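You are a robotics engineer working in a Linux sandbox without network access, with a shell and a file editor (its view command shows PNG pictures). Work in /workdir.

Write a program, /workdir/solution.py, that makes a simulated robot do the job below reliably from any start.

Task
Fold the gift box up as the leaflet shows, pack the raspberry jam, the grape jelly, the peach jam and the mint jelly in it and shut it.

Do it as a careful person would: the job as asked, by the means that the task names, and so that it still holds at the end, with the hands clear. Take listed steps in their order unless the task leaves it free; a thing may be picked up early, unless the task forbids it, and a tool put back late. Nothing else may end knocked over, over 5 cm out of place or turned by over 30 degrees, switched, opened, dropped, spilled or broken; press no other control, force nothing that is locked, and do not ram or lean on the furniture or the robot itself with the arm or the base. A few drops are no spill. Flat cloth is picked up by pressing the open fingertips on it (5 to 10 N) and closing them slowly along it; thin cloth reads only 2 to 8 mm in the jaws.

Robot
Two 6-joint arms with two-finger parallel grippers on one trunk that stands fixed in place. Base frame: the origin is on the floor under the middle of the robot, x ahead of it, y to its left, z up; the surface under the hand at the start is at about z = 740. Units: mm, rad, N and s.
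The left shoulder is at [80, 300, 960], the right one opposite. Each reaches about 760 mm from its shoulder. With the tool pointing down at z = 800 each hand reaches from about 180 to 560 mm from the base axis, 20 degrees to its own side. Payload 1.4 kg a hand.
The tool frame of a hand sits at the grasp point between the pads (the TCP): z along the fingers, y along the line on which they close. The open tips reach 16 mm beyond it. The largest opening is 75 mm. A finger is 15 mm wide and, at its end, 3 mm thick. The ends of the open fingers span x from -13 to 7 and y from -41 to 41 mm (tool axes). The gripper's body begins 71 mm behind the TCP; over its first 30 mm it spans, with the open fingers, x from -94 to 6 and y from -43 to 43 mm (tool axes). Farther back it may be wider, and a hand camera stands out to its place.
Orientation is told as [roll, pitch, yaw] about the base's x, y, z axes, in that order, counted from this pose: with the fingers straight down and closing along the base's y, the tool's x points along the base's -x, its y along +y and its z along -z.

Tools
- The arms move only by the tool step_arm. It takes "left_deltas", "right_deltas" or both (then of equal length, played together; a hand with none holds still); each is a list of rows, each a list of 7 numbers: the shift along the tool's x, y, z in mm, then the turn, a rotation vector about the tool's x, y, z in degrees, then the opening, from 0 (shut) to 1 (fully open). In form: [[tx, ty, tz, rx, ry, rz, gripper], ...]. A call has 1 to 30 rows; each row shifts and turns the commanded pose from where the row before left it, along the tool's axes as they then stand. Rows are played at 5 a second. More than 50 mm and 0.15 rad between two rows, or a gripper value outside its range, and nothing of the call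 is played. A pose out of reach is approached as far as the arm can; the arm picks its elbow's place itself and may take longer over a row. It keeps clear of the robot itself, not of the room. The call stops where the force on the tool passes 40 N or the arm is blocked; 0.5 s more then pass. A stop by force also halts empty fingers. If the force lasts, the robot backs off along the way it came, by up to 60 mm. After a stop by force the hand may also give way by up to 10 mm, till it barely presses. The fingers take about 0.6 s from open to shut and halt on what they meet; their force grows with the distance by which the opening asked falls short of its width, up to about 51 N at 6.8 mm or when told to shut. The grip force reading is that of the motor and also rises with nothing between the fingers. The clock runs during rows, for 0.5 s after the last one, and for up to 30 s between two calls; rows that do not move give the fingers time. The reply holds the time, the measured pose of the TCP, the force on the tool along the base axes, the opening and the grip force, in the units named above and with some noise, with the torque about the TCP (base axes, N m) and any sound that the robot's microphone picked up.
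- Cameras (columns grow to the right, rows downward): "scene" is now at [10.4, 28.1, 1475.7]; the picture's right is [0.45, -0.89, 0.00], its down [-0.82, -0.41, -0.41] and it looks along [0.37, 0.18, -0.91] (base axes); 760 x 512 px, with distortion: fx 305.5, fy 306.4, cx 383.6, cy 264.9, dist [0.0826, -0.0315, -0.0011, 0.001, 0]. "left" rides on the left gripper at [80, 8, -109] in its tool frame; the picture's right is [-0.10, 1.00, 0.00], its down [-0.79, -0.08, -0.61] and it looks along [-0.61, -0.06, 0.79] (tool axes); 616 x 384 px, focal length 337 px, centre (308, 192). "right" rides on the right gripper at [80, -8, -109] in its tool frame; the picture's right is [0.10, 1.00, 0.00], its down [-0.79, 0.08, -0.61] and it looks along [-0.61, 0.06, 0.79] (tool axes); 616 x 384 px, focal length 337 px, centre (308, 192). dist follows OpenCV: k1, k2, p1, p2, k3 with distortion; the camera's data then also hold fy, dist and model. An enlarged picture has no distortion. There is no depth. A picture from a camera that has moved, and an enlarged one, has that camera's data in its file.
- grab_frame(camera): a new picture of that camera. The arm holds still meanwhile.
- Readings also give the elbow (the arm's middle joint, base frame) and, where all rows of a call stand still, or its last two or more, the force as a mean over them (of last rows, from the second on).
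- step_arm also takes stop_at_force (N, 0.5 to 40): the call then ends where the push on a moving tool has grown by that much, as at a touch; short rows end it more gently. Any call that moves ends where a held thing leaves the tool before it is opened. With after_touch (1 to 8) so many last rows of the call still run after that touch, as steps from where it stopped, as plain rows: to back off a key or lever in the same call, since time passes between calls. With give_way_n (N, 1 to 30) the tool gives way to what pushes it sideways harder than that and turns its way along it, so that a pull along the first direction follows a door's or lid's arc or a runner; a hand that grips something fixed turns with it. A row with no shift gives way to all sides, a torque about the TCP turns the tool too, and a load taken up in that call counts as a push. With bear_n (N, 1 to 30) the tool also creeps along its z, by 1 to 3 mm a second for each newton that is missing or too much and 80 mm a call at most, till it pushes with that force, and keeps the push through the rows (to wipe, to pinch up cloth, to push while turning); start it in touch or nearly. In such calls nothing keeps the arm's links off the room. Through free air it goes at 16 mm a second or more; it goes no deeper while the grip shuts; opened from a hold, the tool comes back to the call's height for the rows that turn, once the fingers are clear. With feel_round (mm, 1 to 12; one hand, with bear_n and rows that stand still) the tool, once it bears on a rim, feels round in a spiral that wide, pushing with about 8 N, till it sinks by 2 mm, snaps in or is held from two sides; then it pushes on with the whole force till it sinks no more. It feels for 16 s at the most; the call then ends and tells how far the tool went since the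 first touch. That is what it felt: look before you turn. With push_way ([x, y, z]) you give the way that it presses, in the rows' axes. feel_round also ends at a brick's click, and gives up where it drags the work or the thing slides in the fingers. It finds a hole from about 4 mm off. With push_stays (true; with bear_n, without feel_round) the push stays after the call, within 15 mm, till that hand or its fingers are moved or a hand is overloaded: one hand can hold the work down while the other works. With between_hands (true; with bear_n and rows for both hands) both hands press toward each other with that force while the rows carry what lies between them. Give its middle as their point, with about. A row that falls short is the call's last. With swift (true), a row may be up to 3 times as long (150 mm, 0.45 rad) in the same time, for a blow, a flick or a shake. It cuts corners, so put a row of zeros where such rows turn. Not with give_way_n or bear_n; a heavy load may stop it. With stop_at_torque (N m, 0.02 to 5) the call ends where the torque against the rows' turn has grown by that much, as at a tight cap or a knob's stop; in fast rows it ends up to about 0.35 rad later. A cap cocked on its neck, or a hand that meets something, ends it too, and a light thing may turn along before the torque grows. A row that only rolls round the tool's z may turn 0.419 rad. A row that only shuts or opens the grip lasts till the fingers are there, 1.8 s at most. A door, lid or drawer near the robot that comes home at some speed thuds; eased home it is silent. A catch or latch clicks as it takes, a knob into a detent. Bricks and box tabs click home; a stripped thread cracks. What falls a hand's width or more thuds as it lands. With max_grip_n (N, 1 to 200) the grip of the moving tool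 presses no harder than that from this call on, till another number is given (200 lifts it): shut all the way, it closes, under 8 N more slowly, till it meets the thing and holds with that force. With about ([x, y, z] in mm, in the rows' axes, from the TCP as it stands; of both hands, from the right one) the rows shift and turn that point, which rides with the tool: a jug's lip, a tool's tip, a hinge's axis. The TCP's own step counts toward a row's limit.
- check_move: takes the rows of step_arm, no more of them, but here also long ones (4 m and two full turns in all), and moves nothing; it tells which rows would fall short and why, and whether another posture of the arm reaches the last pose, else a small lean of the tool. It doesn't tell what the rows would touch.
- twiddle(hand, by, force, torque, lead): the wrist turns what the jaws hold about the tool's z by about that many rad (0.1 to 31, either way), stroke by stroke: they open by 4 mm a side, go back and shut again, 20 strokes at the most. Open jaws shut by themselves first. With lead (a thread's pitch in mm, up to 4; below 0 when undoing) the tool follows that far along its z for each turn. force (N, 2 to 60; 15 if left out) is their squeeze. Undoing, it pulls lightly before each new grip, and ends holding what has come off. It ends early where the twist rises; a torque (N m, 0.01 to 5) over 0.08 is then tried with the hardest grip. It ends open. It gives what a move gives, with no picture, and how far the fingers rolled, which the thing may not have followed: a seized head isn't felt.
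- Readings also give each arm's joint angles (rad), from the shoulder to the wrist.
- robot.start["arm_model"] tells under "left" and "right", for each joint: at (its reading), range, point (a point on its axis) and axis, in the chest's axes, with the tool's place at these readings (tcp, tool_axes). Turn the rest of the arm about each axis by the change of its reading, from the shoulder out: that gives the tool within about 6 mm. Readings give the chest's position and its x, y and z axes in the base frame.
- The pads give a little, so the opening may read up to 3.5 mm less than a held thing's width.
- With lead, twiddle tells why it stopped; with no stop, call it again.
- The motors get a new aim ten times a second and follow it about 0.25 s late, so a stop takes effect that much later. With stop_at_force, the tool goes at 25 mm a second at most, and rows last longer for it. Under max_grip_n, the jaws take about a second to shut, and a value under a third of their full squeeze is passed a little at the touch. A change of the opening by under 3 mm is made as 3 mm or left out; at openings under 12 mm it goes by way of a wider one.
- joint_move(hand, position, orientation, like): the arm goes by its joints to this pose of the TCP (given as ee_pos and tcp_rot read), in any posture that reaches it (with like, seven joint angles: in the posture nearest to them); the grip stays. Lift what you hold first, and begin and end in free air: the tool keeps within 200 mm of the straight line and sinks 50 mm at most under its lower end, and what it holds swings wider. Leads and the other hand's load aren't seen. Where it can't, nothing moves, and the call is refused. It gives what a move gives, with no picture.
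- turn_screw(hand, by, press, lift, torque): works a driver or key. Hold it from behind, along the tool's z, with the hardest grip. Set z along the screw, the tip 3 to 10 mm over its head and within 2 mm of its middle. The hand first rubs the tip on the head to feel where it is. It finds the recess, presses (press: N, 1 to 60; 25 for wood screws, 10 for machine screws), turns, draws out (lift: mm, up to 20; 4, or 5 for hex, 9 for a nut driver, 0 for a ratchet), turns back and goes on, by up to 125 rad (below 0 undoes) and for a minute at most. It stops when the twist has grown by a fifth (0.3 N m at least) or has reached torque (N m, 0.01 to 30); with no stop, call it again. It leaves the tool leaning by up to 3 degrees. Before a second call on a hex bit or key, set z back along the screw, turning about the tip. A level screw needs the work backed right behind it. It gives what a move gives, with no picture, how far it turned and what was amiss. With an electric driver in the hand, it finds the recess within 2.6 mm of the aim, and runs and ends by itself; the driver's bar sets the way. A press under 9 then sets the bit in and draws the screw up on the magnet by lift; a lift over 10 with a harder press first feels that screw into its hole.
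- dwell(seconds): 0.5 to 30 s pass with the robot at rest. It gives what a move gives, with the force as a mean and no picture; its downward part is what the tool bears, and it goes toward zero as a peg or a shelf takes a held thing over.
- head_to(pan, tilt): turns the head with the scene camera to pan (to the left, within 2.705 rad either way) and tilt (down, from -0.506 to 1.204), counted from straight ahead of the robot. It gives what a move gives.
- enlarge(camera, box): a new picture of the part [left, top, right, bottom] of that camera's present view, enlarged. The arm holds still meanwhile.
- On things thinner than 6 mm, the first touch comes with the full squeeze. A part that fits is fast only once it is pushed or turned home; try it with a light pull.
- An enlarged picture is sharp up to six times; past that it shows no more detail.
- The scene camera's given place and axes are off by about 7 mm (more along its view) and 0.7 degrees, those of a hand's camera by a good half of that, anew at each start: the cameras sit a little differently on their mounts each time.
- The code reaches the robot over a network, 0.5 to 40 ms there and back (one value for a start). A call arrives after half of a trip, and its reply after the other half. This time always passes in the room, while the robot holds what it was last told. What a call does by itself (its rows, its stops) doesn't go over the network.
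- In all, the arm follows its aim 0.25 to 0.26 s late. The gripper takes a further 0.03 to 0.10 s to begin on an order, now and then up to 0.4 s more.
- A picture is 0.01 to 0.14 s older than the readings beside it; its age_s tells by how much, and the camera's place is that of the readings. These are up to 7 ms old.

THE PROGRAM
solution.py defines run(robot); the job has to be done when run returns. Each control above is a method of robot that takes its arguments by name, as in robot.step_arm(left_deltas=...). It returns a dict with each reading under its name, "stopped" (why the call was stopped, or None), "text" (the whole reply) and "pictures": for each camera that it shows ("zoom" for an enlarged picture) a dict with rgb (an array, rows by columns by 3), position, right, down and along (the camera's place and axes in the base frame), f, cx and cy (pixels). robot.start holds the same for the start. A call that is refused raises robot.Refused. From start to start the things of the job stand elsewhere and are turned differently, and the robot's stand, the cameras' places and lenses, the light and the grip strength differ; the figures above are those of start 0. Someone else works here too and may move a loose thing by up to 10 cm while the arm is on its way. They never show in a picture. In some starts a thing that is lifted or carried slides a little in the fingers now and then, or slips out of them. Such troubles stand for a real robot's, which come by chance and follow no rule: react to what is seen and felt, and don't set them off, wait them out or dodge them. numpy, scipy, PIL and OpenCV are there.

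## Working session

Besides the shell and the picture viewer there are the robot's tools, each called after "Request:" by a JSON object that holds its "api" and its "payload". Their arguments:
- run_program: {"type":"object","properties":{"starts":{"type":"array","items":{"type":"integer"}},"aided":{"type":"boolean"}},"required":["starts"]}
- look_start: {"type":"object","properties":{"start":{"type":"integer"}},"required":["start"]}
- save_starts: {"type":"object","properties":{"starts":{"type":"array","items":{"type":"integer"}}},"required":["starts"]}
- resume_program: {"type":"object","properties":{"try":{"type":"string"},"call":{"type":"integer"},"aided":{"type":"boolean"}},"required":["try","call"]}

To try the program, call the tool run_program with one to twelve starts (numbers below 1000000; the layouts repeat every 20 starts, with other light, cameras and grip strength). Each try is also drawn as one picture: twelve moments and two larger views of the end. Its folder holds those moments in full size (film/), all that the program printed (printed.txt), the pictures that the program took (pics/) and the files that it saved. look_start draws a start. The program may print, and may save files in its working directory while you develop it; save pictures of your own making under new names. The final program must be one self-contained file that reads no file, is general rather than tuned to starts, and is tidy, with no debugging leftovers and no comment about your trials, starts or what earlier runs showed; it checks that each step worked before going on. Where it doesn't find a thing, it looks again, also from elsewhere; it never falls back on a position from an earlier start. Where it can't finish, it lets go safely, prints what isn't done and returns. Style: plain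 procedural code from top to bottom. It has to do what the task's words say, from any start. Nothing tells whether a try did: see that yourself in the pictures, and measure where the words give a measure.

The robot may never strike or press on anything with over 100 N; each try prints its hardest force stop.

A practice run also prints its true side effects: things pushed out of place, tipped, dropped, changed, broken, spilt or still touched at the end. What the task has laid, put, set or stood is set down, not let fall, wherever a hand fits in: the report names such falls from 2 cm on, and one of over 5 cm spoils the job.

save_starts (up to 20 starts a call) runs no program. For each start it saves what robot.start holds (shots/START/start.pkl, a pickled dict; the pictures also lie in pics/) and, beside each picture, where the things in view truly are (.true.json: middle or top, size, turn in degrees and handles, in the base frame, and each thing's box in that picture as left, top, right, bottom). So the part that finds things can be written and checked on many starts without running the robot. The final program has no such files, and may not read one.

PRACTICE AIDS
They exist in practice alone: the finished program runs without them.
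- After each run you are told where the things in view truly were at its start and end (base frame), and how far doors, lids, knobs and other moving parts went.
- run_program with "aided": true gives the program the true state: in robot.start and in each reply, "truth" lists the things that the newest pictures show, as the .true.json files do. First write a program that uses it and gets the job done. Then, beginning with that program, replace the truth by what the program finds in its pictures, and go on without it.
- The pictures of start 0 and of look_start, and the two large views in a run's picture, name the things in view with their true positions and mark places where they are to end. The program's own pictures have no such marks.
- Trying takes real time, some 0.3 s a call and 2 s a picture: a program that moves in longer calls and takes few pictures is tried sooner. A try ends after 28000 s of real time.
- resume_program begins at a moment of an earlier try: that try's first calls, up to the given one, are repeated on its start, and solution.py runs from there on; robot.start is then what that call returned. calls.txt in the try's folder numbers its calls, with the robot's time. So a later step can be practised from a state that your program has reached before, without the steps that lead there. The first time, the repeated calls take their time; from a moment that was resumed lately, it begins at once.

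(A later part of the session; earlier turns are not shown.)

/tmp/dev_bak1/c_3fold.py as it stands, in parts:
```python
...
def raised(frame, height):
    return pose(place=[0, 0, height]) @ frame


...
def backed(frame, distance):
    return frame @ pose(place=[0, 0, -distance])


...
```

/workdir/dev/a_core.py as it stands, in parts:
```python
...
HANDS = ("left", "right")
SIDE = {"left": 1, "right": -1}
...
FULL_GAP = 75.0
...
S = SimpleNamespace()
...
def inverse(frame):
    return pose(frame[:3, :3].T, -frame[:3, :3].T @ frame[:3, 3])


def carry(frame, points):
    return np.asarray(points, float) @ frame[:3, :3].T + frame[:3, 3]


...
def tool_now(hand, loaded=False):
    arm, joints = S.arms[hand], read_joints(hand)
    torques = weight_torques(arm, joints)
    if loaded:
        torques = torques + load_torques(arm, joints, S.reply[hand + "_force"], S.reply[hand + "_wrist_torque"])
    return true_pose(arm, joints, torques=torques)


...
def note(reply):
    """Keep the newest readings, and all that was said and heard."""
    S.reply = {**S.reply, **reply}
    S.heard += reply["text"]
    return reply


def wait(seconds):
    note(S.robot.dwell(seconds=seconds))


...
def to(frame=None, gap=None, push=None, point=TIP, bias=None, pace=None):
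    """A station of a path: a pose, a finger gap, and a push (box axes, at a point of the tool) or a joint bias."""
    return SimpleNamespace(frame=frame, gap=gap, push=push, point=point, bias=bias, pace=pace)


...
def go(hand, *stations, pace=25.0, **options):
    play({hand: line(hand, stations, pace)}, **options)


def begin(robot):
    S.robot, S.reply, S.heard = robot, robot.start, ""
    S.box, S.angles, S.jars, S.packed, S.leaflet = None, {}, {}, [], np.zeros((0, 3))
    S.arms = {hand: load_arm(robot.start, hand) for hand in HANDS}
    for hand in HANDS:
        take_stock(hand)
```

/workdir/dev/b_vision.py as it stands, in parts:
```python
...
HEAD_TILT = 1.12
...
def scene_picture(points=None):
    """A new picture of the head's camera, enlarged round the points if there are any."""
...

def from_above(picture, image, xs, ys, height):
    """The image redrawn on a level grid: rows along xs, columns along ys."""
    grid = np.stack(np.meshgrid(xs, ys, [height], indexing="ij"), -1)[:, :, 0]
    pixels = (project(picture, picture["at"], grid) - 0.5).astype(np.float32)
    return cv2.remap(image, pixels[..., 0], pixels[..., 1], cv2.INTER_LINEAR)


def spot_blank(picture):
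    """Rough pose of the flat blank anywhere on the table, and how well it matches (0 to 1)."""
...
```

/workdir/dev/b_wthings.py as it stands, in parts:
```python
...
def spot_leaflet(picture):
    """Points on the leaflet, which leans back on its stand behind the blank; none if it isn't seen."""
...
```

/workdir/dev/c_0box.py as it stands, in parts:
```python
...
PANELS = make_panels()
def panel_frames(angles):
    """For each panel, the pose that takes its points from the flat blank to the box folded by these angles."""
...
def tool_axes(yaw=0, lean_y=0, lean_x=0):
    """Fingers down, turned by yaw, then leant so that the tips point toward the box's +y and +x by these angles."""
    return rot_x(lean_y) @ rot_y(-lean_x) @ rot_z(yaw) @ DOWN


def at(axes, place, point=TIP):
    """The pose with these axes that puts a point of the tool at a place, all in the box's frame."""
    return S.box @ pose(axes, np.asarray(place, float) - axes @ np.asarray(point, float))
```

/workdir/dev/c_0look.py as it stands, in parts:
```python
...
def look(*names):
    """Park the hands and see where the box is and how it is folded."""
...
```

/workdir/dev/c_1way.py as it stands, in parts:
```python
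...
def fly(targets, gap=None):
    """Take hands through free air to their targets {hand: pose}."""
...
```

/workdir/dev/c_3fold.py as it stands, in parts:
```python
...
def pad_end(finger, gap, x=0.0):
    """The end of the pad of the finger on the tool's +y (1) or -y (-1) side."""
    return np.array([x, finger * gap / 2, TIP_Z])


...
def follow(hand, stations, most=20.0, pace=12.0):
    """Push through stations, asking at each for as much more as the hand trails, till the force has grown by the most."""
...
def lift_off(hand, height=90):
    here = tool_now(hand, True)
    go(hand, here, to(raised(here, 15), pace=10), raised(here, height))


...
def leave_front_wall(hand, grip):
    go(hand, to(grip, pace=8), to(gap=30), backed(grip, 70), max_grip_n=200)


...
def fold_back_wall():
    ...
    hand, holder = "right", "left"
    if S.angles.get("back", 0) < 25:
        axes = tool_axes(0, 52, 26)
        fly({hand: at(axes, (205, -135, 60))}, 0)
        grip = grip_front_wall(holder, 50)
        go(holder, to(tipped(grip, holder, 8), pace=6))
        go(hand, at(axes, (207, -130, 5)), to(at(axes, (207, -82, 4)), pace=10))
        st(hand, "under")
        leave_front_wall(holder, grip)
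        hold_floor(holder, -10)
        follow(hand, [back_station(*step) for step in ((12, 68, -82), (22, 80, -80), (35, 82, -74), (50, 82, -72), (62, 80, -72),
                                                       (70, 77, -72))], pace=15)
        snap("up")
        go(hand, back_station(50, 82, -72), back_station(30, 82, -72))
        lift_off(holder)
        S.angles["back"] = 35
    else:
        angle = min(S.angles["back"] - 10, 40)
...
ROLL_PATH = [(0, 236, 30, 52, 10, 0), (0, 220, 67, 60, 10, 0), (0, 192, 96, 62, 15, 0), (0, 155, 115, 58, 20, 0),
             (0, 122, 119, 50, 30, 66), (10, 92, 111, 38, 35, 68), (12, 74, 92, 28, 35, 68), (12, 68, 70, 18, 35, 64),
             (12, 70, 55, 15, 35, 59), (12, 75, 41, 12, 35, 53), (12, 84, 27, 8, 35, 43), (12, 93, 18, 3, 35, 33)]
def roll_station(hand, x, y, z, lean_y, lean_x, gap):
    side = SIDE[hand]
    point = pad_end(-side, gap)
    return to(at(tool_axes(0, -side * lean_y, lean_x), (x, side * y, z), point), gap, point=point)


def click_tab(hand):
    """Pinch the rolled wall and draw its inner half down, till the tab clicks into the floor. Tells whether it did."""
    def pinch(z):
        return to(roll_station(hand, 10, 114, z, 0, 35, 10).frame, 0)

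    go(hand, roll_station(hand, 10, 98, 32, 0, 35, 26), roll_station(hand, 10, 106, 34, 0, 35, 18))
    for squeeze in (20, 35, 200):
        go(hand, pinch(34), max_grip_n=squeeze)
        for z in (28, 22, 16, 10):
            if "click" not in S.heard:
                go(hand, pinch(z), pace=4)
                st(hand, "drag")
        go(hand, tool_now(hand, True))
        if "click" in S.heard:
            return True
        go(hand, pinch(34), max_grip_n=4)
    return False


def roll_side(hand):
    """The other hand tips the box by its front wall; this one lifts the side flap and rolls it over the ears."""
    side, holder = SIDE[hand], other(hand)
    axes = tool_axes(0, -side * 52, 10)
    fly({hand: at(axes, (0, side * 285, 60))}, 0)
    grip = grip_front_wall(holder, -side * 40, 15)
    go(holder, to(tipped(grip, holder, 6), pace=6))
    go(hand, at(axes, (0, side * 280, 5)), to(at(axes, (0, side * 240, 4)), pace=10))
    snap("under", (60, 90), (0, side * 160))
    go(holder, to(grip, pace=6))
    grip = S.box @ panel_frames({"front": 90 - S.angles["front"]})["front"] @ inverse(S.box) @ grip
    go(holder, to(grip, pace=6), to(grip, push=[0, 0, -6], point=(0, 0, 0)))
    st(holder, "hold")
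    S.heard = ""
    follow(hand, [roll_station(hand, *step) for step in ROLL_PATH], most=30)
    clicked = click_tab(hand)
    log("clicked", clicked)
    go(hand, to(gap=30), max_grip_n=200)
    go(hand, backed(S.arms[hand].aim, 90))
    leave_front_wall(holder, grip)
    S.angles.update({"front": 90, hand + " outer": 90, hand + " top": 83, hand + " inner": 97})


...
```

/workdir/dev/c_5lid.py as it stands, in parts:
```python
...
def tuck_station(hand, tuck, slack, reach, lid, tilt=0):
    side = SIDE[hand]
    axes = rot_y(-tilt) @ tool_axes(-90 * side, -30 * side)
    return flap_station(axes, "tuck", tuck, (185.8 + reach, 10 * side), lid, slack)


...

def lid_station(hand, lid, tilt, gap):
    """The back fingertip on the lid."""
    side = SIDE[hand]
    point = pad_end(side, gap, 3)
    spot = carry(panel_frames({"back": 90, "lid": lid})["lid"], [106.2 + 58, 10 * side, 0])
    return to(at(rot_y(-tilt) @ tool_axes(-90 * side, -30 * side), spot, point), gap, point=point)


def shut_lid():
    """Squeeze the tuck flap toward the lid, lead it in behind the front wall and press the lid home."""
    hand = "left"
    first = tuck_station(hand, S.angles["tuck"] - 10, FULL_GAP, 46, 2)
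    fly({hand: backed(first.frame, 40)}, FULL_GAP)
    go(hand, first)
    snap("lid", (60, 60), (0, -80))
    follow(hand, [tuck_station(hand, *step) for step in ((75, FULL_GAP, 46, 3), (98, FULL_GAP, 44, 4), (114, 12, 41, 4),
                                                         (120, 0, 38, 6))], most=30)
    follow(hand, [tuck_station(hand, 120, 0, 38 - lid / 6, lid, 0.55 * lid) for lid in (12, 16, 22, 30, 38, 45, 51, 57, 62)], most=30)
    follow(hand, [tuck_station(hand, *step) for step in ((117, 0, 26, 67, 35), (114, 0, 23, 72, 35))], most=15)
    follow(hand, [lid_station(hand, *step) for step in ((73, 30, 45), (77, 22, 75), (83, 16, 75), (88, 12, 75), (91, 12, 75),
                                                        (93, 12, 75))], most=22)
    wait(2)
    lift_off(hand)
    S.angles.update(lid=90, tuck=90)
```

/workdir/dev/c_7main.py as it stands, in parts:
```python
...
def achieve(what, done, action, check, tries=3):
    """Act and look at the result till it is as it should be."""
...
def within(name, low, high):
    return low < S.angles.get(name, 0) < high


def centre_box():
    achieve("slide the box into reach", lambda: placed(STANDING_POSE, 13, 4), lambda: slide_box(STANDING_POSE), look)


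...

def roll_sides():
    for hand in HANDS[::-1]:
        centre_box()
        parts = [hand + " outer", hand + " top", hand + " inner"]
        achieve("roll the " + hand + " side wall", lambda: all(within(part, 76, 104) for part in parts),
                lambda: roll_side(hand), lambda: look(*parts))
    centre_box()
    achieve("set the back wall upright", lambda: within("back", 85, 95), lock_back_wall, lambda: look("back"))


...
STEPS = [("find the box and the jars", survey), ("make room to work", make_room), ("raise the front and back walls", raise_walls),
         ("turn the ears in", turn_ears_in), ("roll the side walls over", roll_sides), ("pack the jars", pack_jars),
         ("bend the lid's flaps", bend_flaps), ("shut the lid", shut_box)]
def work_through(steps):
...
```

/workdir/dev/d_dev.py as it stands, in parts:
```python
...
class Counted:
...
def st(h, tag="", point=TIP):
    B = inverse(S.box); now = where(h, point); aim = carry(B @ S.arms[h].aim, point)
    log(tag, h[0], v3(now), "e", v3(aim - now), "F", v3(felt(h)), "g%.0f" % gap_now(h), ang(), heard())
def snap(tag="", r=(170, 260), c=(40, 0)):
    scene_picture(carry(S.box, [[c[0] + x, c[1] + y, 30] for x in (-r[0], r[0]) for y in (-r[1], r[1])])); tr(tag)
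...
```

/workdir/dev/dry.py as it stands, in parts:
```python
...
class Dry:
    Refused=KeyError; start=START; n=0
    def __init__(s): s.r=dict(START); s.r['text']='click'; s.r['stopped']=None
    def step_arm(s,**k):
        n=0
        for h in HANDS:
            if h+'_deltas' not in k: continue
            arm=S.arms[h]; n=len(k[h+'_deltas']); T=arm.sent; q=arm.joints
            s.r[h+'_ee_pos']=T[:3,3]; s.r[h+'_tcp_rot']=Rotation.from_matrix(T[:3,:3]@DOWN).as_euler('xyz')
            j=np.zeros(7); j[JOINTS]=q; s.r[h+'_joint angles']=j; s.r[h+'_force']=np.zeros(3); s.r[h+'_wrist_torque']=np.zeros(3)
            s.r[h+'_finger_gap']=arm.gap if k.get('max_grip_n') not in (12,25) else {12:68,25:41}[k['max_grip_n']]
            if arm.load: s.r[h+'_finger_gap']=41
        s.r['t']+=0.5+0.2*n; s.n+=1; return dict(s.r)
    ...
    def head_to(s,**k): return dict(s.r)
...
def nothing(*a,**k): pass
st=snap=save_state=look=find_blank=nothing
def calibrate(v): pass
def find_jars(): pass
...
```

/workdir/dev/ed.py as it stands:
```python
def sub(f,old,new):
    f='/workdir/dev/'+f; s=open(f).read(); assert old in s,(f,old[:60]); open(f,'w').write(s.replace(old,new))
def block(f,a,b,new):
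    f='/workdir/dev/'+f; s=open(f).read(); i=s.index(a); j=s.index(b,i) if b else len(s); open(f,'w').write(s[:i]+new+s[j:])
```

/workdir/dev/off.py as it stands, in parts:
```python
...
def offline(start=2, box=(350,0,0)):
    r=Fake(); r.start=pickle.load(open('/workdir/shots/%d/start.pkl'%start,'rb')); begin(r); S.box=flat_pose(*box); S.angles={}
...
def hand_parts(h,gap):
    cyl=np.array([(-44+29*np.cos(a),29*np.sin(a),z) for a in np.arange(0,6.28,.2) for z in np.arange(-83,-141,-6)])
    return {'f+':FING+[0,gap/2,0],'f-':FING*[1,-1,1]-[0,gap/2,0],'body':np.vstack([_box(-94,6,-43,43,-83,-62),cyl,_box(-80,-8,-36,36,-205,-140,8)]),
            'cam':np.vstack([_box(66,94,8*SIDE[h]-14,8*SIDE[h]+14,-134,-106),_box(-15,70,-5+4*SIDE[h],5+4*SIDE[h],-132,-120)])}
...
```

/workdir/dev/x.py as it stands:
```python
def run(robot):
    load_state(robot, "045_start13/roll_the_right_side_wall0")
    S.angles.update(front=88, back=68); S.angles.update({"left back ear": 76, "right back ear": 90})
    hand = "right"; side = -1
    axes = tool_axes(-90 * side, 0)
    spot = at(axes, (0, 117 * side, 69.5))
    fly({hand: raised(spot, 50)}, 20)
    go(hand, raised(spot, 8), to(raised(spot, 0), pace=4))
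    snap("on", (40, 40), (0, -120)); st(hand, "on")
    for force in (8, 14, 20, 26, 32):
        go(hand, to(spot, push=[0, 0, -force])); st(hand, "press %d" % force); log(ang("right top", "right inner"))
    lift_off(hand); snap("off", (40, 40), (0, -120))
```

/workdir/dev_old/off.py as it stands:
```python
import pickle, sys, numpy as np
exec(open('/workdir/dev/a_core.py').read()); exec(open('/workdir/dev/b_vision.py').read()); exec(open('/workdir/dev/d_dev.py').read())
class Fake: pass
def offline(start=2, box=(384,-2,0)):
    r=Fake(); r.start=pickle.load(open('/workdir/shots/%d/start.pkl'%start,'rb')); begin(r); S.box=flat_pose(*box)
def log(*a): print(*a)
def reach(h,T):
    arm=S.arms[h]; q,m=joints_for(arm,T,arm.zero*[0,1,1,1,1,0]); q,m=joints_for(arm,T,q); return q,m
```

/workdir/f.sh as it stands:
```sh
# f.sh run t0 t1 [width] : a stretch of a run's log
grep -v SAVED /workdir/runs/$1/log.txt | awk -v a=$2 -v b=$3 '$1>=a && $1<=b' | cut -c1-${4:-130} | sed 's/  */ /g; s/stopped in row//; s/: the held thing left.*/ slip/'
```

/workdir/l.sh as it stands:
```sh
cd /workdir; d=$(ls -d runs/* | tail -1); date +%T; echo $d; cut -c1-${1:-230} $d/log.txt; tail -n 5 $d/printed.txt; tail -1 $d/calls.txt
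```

Request:
{"api": "resume_program", "payload": {"try": "045_start13", "call": 445, "aided": true}}

```text
start 13: the program ran to its end; ended at 549 s after 10 calls; force stops 2, the hardest at 40 N; side effects: none; picture: runs/046_start13/film.png
truly, at the start (base frame, mm): gift box middle [396.0, 92.0, 741.0], turned -115.0 degrees; raspberry jam middle [596.0, 317.0, 761.0], turned -133.0 degrees; gift box inside top [400.0, 90.0, 743.0], turned -115.0 degrees; grape jelly middle [375.0, 348.0, 761.0], turned 108.0 degrees; peach jam middle [558.0, -246.0, 761.0], turned -161.0 degrees; mint jelly middle [532.0, -163.0, 761.0], turned -124.0 degrees; gift box left front ear middle [389.0, 247.0, 741.0], turned to -0.0 degrees (shut 90.0, open 0.0); gift box left outer wall middle [462.0, 233.0, 741.0], turned to -0.0 degrees (shut 90.0, open 0.0); gift box left wall top middle [477.0, 266.0, 741.0], turned to -0.0 degrees (shut 90.0, open 0.0); gift box front wall middle [329.0, 123.0, 741.0], turned to -0.0 degrees (shut 90.0, open 0.0); gift box left inner wall middle [492.0, 297.0, 741.0], turned to -0.0 degrees (shut 90.0, open 0.0); gift box left back ear middle [520.0, 186.0, 741.0], turned to 0.0 degrees (shut 90.0, open 0.0); gift box back wall middle [463.0, 61.0, 741.0], turned to -0.0 degrees (shut 90.0, open 0.0); gift box left lid wing middle [584.0, 153.0, 741.0], turned to 0.0 degrees (shut 90.0, open 0.0); gift box right front ear middle [272.0, -2.0, 741.0], turned to -0.0 degrees (shut 90.0, open 0.0); gift box lid middle [529.0, 30.0, 741.0], turned to -0.0 degrees (shut 90.0, open 0.0)
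truly, at the end (base frame, mm): gift box middle [413.0, -14.0, 742.0], turned -90.0 degrees; raspberry jam middle [596.0, 317.0, 761.0], turned -133.0 degrees; gift box inside top [417.0, -14.0, 743.0], turned -90.0 degrees; grape jelly middle [444.0, 443.0, 761.0], turned 108.0 degrees; peach jam middle [535.0, -320.0, 761.0], turned -161.0 degrees; mint jelly middle [627.0, -329.0, 761.0], turned -124.0 degrees; gift box right wall top middle [412.0, -134.0, 806.0], turned to 95.0 degrees (shut 90.0, open 0.0); gift box right lid wing middle [495.0, -150.0, 836.0], turned to 0.1 degrees (shut 90.0, open 0.0); gift box right inner wall middle [412.0, -131.0, 774.0], turned to 85.4 degrees (shut 90.0, open 0.0); gift box right outer wall middle [412.0, -138.0, 774.0], turned to 89.6 degrees (shut 90.0, open 0.0); gift box right back ear middle [450.0, -135.0, 777.0], turned to 89.1 degrees (shut 90.0, open 0.0); gift box right front ear middle [388.0, -134.0, 773.0], turned to 89.3 degrees (shut 90.0, open 0.0); gift box lid middle [497.0, -15.0, 838.0], turned to 0.5 degrees (shut 90.0, open 0.0); gift box tuck flap middle [524.0, -15.0, 901.0], turned to 1.0 degrees (shut 90.0, open 0.0); gift box front wall middle [371.0, -14.0, 774.0], turned to 88.1 degrees (shut 90.0, open 0.0); gift box back wall middle [468.0, -15.0, 771.0], turned to 66.2 degrees (shut 90.0, open 0.0)
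truly, parts that move: gift box left front ear turns from 90 (shut) to 0 (open) degrees: -0 at the start, -8.8 to 143.5 on the way, 81.5 at the end; gift box left outer wall turns from 90 (shut) to 0 (open) degrees: -0 at the start, -0 to 4.9 on the way, 0.7 at the end; gift box left wall top turns from 90 (shut) to 0 (open) degrees: -0 at the start, -0.3 to 2.3 on the way, -0 at the end; gift box front wall turns from 90 (shut) to 0 (open) degrees: -0 at the start, -0 to 140.6 on the way, 88.1 at the end; gift box left inner wall turns from 90 (shut) to 0 (open) degrees: -0 at the start, -0 to 0.9 on the way, 0.2 at the end; gift box left back ear turns from 90 (shut) to 0 (open) degrees: 0 at the start, -4.5 to 132.4 on the way, 75.1 at the end; gift box back wall turns from 90 (shut) to 0 (open) degrees: -0 at the start, -0.4 to 81 on the way, 66.2 at the end; gift box left lid wing turns from 90 (shut) to 0 (open) degrees: 0 at the start, 0 to 1.3 on the way, 1.2 at the end
```

```bash
cd /workdir && sh l.sh
```

```text
18:46:42
runs/046_start13
 543.2 on TRUTH ([413.0, -13.0, 741.0], -90.0, 0) back=66 front=88 RBE=89 RFE=89 RI=103 RO=90 RT=76
 543.2 on r 0,-117,71 e 0,0,-2 F 0,-1,0 g20  15.11 times; it has an f, cx and cy of its own
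 544.0 press 8 r -2,-117,68 e 2,0,1 F 0,-2,5 g20 RI=97 RT=82 heard: click
 544.0 RI=97 RT=82
 544.7 press 14 r 0,-115,67 e 0,-2,2 F 2,2,12 g20 RI=89 RT=90 
 544.7 RI=89 RT=90
 545.4 press 20 r -2,-115,66 e 2,-2,3 F 0,0,17 g20 RI=86 RT=93 
 545.4 RI=86 RT=93
 546.1 press 26 r -1,-116,66 e 1,-1,4 F 0,0,23 g20 RT=95 
 546.1 RI=86 RT=95
 546.8 press 32 r -1,-117,64 e 1,0,5 F 2,1,29 g20  
 546.8 RI=85 RT=95
 548.8 off TRUTH ([413.0, -14.0, 742.0], -90.0, 0) 
455 548.8 s enlarge
```

```bash
cd /workdir && sh f.sh 045_start13 853 890 130; echo; tail -n 14 runs/044_start2/log.txt | cut -c1-130 | sed 's/  */ /g'; cat > /tmp/t.py <<'EOF'
exec(open('/workdir/dev/off.py').read())
offline(2,(400,0,0))
A={'front':90,'back':90,'left outer':90,'left top':90,'left inner':90,'right outer':90,'right top':90,'right inner':90,'left wing':93,'right wing':93}
from PIL import ImageDraw
W=Image.new('RGB',(1500,1000),'white'); D=ImageDraw.Draw(W)
def side(k,st,lid,tuck,sc=2.6):
    ox,oy=(k%3)*500+290,(k//3)*500+480
    F=panel_frames({**A,'lid':lid,'tuck':tuck}); v=lambda p:(ox+p[...,0]*sc,oy-p[...,2]*sc)
    for n,P in hand_parts('left',st.gap).items():
        u,w=v(carry(inverse(S.box)@st.frame,P)); m=(w>oy-480)&(abs(u-ox+40)<250); D.point(list(zip(u[m],w[m])),fill='blue')
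    for n in ('floor','front','back','lid','tuck','left wing'):
      for z in (0,3):
        p=PANELS[n]; u,w=v(carry(F[n],np.c_[p.outline,np.full(len(p.outline),z)])); D.polygon(list(zip(u,w)),outline='brown')
    D.rectangle([ox+(10-21.5)*sc,oy-45*sc,ox+(10+21.5)*sc,oy-3*sc],outline='green'); D.text((ox-250,oy-470),'lid %d tuck %d gap %.0f'%(lid,tuck,st.gap),fill='black')
if __name__=='__main__':
  side(0,tuck_station('left',120,0,38,6),6,120)
  side(1,tuck_station('left',120,0,38-45/6,45,.55*45),45,120)
  side(2,tuck_station('left',120,0,38-62/6,62,.55*62),62,120)
  side(3,tuck_station('left',114,0,23,72,35),72,114)
  side(4,lid_station('left',73,30,45),73,110)
  side(5,lid_station('left',88,12,75),88,92)
  W.save('/tmp/a.png')
EOF
cp /tmp/t.py dev/lidview.py; python3 /tmp/t.py
```

```text
 853.3 LOOK [402.6 4.9] -0.4 0 LFE=89 LI=100 LO=90 LT=79 LW=93 RFE=89 RI=99 RO=90 RT=80 RW=93 missing ['tuck']
 853.3 ===== shut the lid 0
 858.2 lid TRUTH ([408.0, 0.0, 741.0], -90.0, 0) lid=-0 tuck=76
 859.2 f l -5,9,156 e -3,1,0 F 4,-2,1 g75 lid=2 tuck=83 
 860.1 f l -9,10,139 e 2,0,-1 F 0,1,4 g75 tuck=100 
 861.3 f l -1,10,127 e 0,0,0 F 1,0,2 g52 tuck=117 
 862.5 f l 5,9,125 e -3,1,-1 F 0,1,5 g35 lid=3 tuck=124 
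 863.3 f l 0,9,123 e -3,1,-2 F 2,1,5 g35 lid=6 
 864.0 f l -1,9,120 e -5,1,-2 F 2,1,5 g33 back=91 lid=9 tuck=127 
 864.7 f l -4,8,118 e -7,2,-4 F 3,-1,4 g33 lid=12 
 865.9 f l -6,6,111 e -10,4,-4 F 3,1,6 g30 lid=18 tuck=133 
 866.6 f l -11,6,106 e -10,4,-6 F 2,1,7 g30 lid=24 
 867.3 f l -16,6,98 e -8,4,-5 F 0,1,9 g30 lid=33 tuck=131 
 868.1 f l -25,6,89 e -1,4,-2 F 2,1,6 g31 lid=46 tuck=126 
 868.8 f l -28,6,83 e 0,4,-2 F 3,-1,4 g30 lid=54 tuck=123 
 869.5 f l -29,7,78 e 0,3,-2 F 1,0,4 g30 lid=57 
 870.2 f l -32,9,71 e 0,1,0 F -2,1,7 g30 lid=66 tuck=119 
 871.5 STOP  1 (left hand) slip
 872.2 f l -33,8,73 e 0,2,-5 F 3,-2,3 g28 lid=68 tuck=117 
 873.4 f l -4,8,94 e -10,2,-9 F 3,-2,4 g46 front=87 lid=60 tuck=108 
 874.4 f l 2,9,94 e -17,1,-14 F 3,2,8 g75 front=81 lid=47 tuck=105 
 875.1 f l 0,2,90 e -16,8,-16 F 6,0,12 g75 
 875.8 f l 3,4,83 e -20,6,-13 F 6,4,17 g75 
 876.5 f l -5,-1,78 e -12,11,-11 F 7,3,22 g75 lid=49 
 877.2 f l -6,1,73 e -10,9,-8 F 3,6,27 g75 front=80 
 877.2 FOLLOW ENDED
 885.7 LOOK [369.6 -0.9] -0.4 0 LFE=89 LI=100 LO=90 LT=79 LW=93 RFE=89 RI=99 RO=90 RT=80 RW=93 missing ['lid', 'tuck']

 590.1 in TRUTH ([400.0, -9.0, 741.0], -91.0, 0) 
 590.1 SAVED s15 call 435
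 591.3 f l -22,12,74 e 8,-2,11 F 3,-2,6 g45 lid=86 RW=91 tuck=94 
 592.2 f l -21,15,73 e 6,-5,8 F 1,-1,3 g75 RFE=89 
 593.0 f l -24,17,69 e 8,-7,6 F -3,2,4 g75 lid=88 tuck=92 
 593.7 f l -21,13,67 e 4,-3,3 F -1,3,5 g75 lid=92 tuck=88 
 594.4 f l -18,11,67 e 1,-1,0 F -4,3,8 g75 
 595.1 f l -13,8,67 e -4,2,-3 F -3,2,8 g75 
 595.1 down TRUTH ([391.0, -5.0, 741.0], -90.0, 0) LFE=89
 595.1 SAVED s16 call 442
 599.4 hand TRUTH ([391.0, -5.0, 741.0], -90.0, 0) 
 602.6 shut TRUTH ([391.0, -5.0, 741.0], -90.0, 0) RO=90
 602.6 TRUTH ([391.0, -5.0, 741.0], -90.0, 0) 
 602.6 TRUTH ([391.0, -5.0, 741.0], -90.0, 0) 
```

View /tmp/a.png

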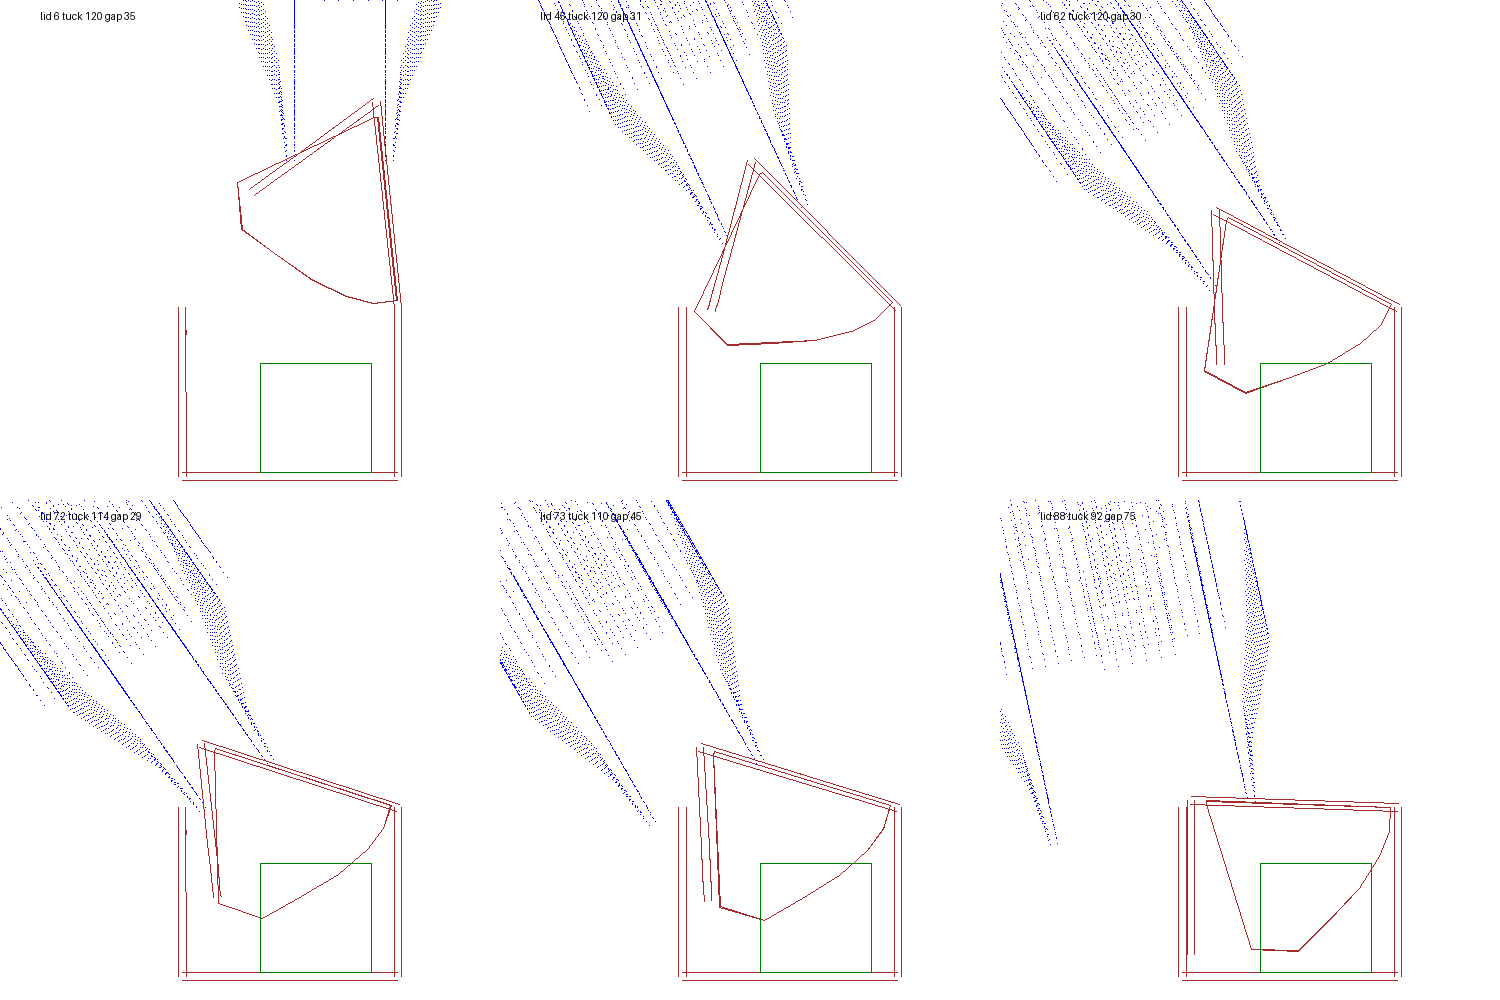

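```bash
cd /workdir && python3 - <<'EOF'
exec(open('dev/ed.py').read())
block('c_3fold.py','def click_tab(','def roll_side','''def pinch_side_wall(hand):
    """Pinch the rolled wall and draw its inner half down, so that the tab enters the slot in the floor."""
    def pinch(z):
        return to(roll_station(hand, 10, 114, z, 0, 35, 10).frame, 0)

    go(hand, roll_station(hand, 10, 98, 32, 0, 35, 26), roll_station(hand, 10, 106, 34, 0, 35, 18))
    go(hand, pinch(34), max_grip_n=25)
    go(hand, pinch(18), pace=4)
    st(hand, "drag")
    go(hand, tool_now(hand, True), to(gap=30), max_grip_n=200)
    go(hand, backed(S.arms[hand].aim, 90))


def press_rim(hand):
    """Press on top of a rolled wall till its tab clicks home."""
    spot = at(tool_axes(-90 * SIDE[hand]), (0, 117 * SIDE[hand], 68))
    fly({hand: raised(spot, 45)}, 24)
    go(hand, raised(spot, 9), to(spot, pace=4))
    for force in (14, 20, 25):
        go(hand, to(spot, push=[0, 0, -force]))
        st(hand, "rim")
        if "click" in S.heard:
            break
    lift_off(hand, 50)


''')
block('c_3fold.py','''    S.heard = ""
    follow(hand, [roll_station''','''    leave_front_wall(holder, grip)
    S.angles.update({"front": 90''','''    follow(hand, [roll_station(hand, *step) for step in ROLL_PATH], most=30)
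    pinch_side_wall(hand)
''')
block('c_7main.py','def roll_sides','''    centre_box()
    achieve("set the back''','''def lock_side(hand):
    parts = [hand + " outer", hand + " top", hand + " inner"]

    def stands():
        return within(parts[0], 80, 100)

    def roll_and_press():
        if not stands():
            centre_box()
            roll_side(hand)
            look(*parts)
        if stands():
            press_rim(hand)

    S.heard = ""
    achieve("lock the " + hand + " side wall", lambda: stands() and "click" in S.heard, roll_and_press, lambda: look(*parts), 4)


def roll_sides():
    for hand in HANDS[::-1]:
        lock_side(hand)
''')
block('c_5lid.py','def shut_lid',None,'''def lead_tuck_in(hand):
    """Squeeze the tuck flap toward the lid and bring both down, so that the flap goes in behind the front wall."""
    start = max(S.angles.get("lid", 0), 2)
    first = tuck_station(hand, S.angles["tuck"] - 10, FULL_GAP, 46, start, 0.55 * start)
    fly({hand: backed(first.frame, 40)}, FULL_GAP)
    go(hand, first)
    snap("lid", (60, 60), (0, -80))
    follow(hand, [tuck_station(hand, *step, start + 2, 0.55 * start)
                  for step in ((75, FULL_GAP, 46), (98, FULL_GAP, 44), (114, 12, 41), (120, 0, 38 - start / 6))], most=30)
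    follow(hand, [tuck_station(hand, 120, 0, 38 - lid / 6, lid, 0.55 * lid) for lid in (12, 16, 22, 30, 38, 45, 51, 57, 62)
                  if lid > start + 4], most=30)


def shut_lid():
    hand, lid = "left", S.angles.get("lid", 0)
    if lid < 52:
        lead_tuck_in(hand)
        steps = [(67, 24, 30, 6), (73, 11, 31, 7), (79, 0, 33, 8)]
    else:
        first = lid_station(hand, lid - 10, -8, 38, 0).frame
        fly({hand: raised(first, 40)}, 38)
        go(hand, first)
        steps = [(angle, -8, 38, 8) for angle in (67, 73, 79) if angle > lid]
    for step in steps + [(85, -8, 38, 10), (90, -10, 40, 14)]:
        go(hand, lid_station(hand, *step), pace=8)
        st(hand, "home", pad_end(SIDE[hand], step[2], 3))
    wait(3)
    lift_off(hand)
    S.angles.update(lid=90, tuck=90)
''')
sub('c_5lid.py','def lid_station(hand, lid, tilt, gap):','def lid_station(hand, lid, tilt, gap, force):')
sub('c_5lid.py','''tool_axes(-90 * side, -30 * side), spot, point), gap, point=point)''','''tool_axes(-90 * side, -30 * side), spot, point), gap, [-0.15 * force, 0, -force], point)''')
for f in ('b_vision.py','b_wthings.py'):
    s=open('dev/'+f).read()
    import re
    s=re.sub(r'S\.robot\.head_to\(pan=([^,]+), tilt=HEAD_TILT\)',r'turn_head(\1)',s); open('dev/'+f,'w').write(s)
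sub('b_vision.py','def from_above(','''def turn_head(pan):
    """Turn the head and return the picture from there."""
    note(S.robot.head_to(pan=pan, tilt=HEAD_TILT))
    return scene_picture()


def from_above(''')
sub('b_vision.py','''        turn_head(pan)
        S.box, match = spot_blank(scene_picture())''','''        S.box, match = spot_blank(turn_head(pan))''')
sub('b_vision.py','''    turn_head(0.0)
    S.leaflet = spot_leaflet(scene_picture())''','''    S.leaflet = spot_leaflet(turn_head(0.0))''')
sub('b_wthings.py','''            turn_head(pan)
            scene_picture()
''','''            turn_head(pan)
''')
sub('b_wthings.py','''        turn_head(0.0)
        scene_picture()
''','''        turn_head(0.0)
''')
open('dev/x.py','w').write('''def run(robot):
    begin(Counted(robot))
    work_through(STEPS)
''')
sub('dry.py','st=snap=save_state=look=find_blank=nothing','st=snap=save_state=look=find_blank=nothing\nS.angles={}')
sub('dry.py',"{12:68,25:41}[k['max_grip_n']]","{12:70,25:41}[k['max_grip_n']]")
sub('dry.py',"s.r['text']='click'","s.r['text']=' click'")
EOF
cat >> dev/lidview.py <<'EOF'
EOF
sh b.sh; python3 dev/dry.py 2 | tail -12 | cut -c1-250
```

```text
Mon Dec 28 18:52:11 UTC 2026
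   stand the jars aside aside p 460,-335 500,-450 True
   stand the jars aside aside r 479,220 530,350 True
The box is folded, packed and shut.
start 2 sim 514.9999999999993 calls 338 cpu 7
turn the right ears in 0.00/81/127; turn the left ears in 0.00/154/127; lock the right side wall 0.01/155/127; lock the left side wall 0.01/235/127; bend the left wing 0.07/188/127; bend the right wing 0.07/130/127; bend the tuck flap -0.03/246/127
```

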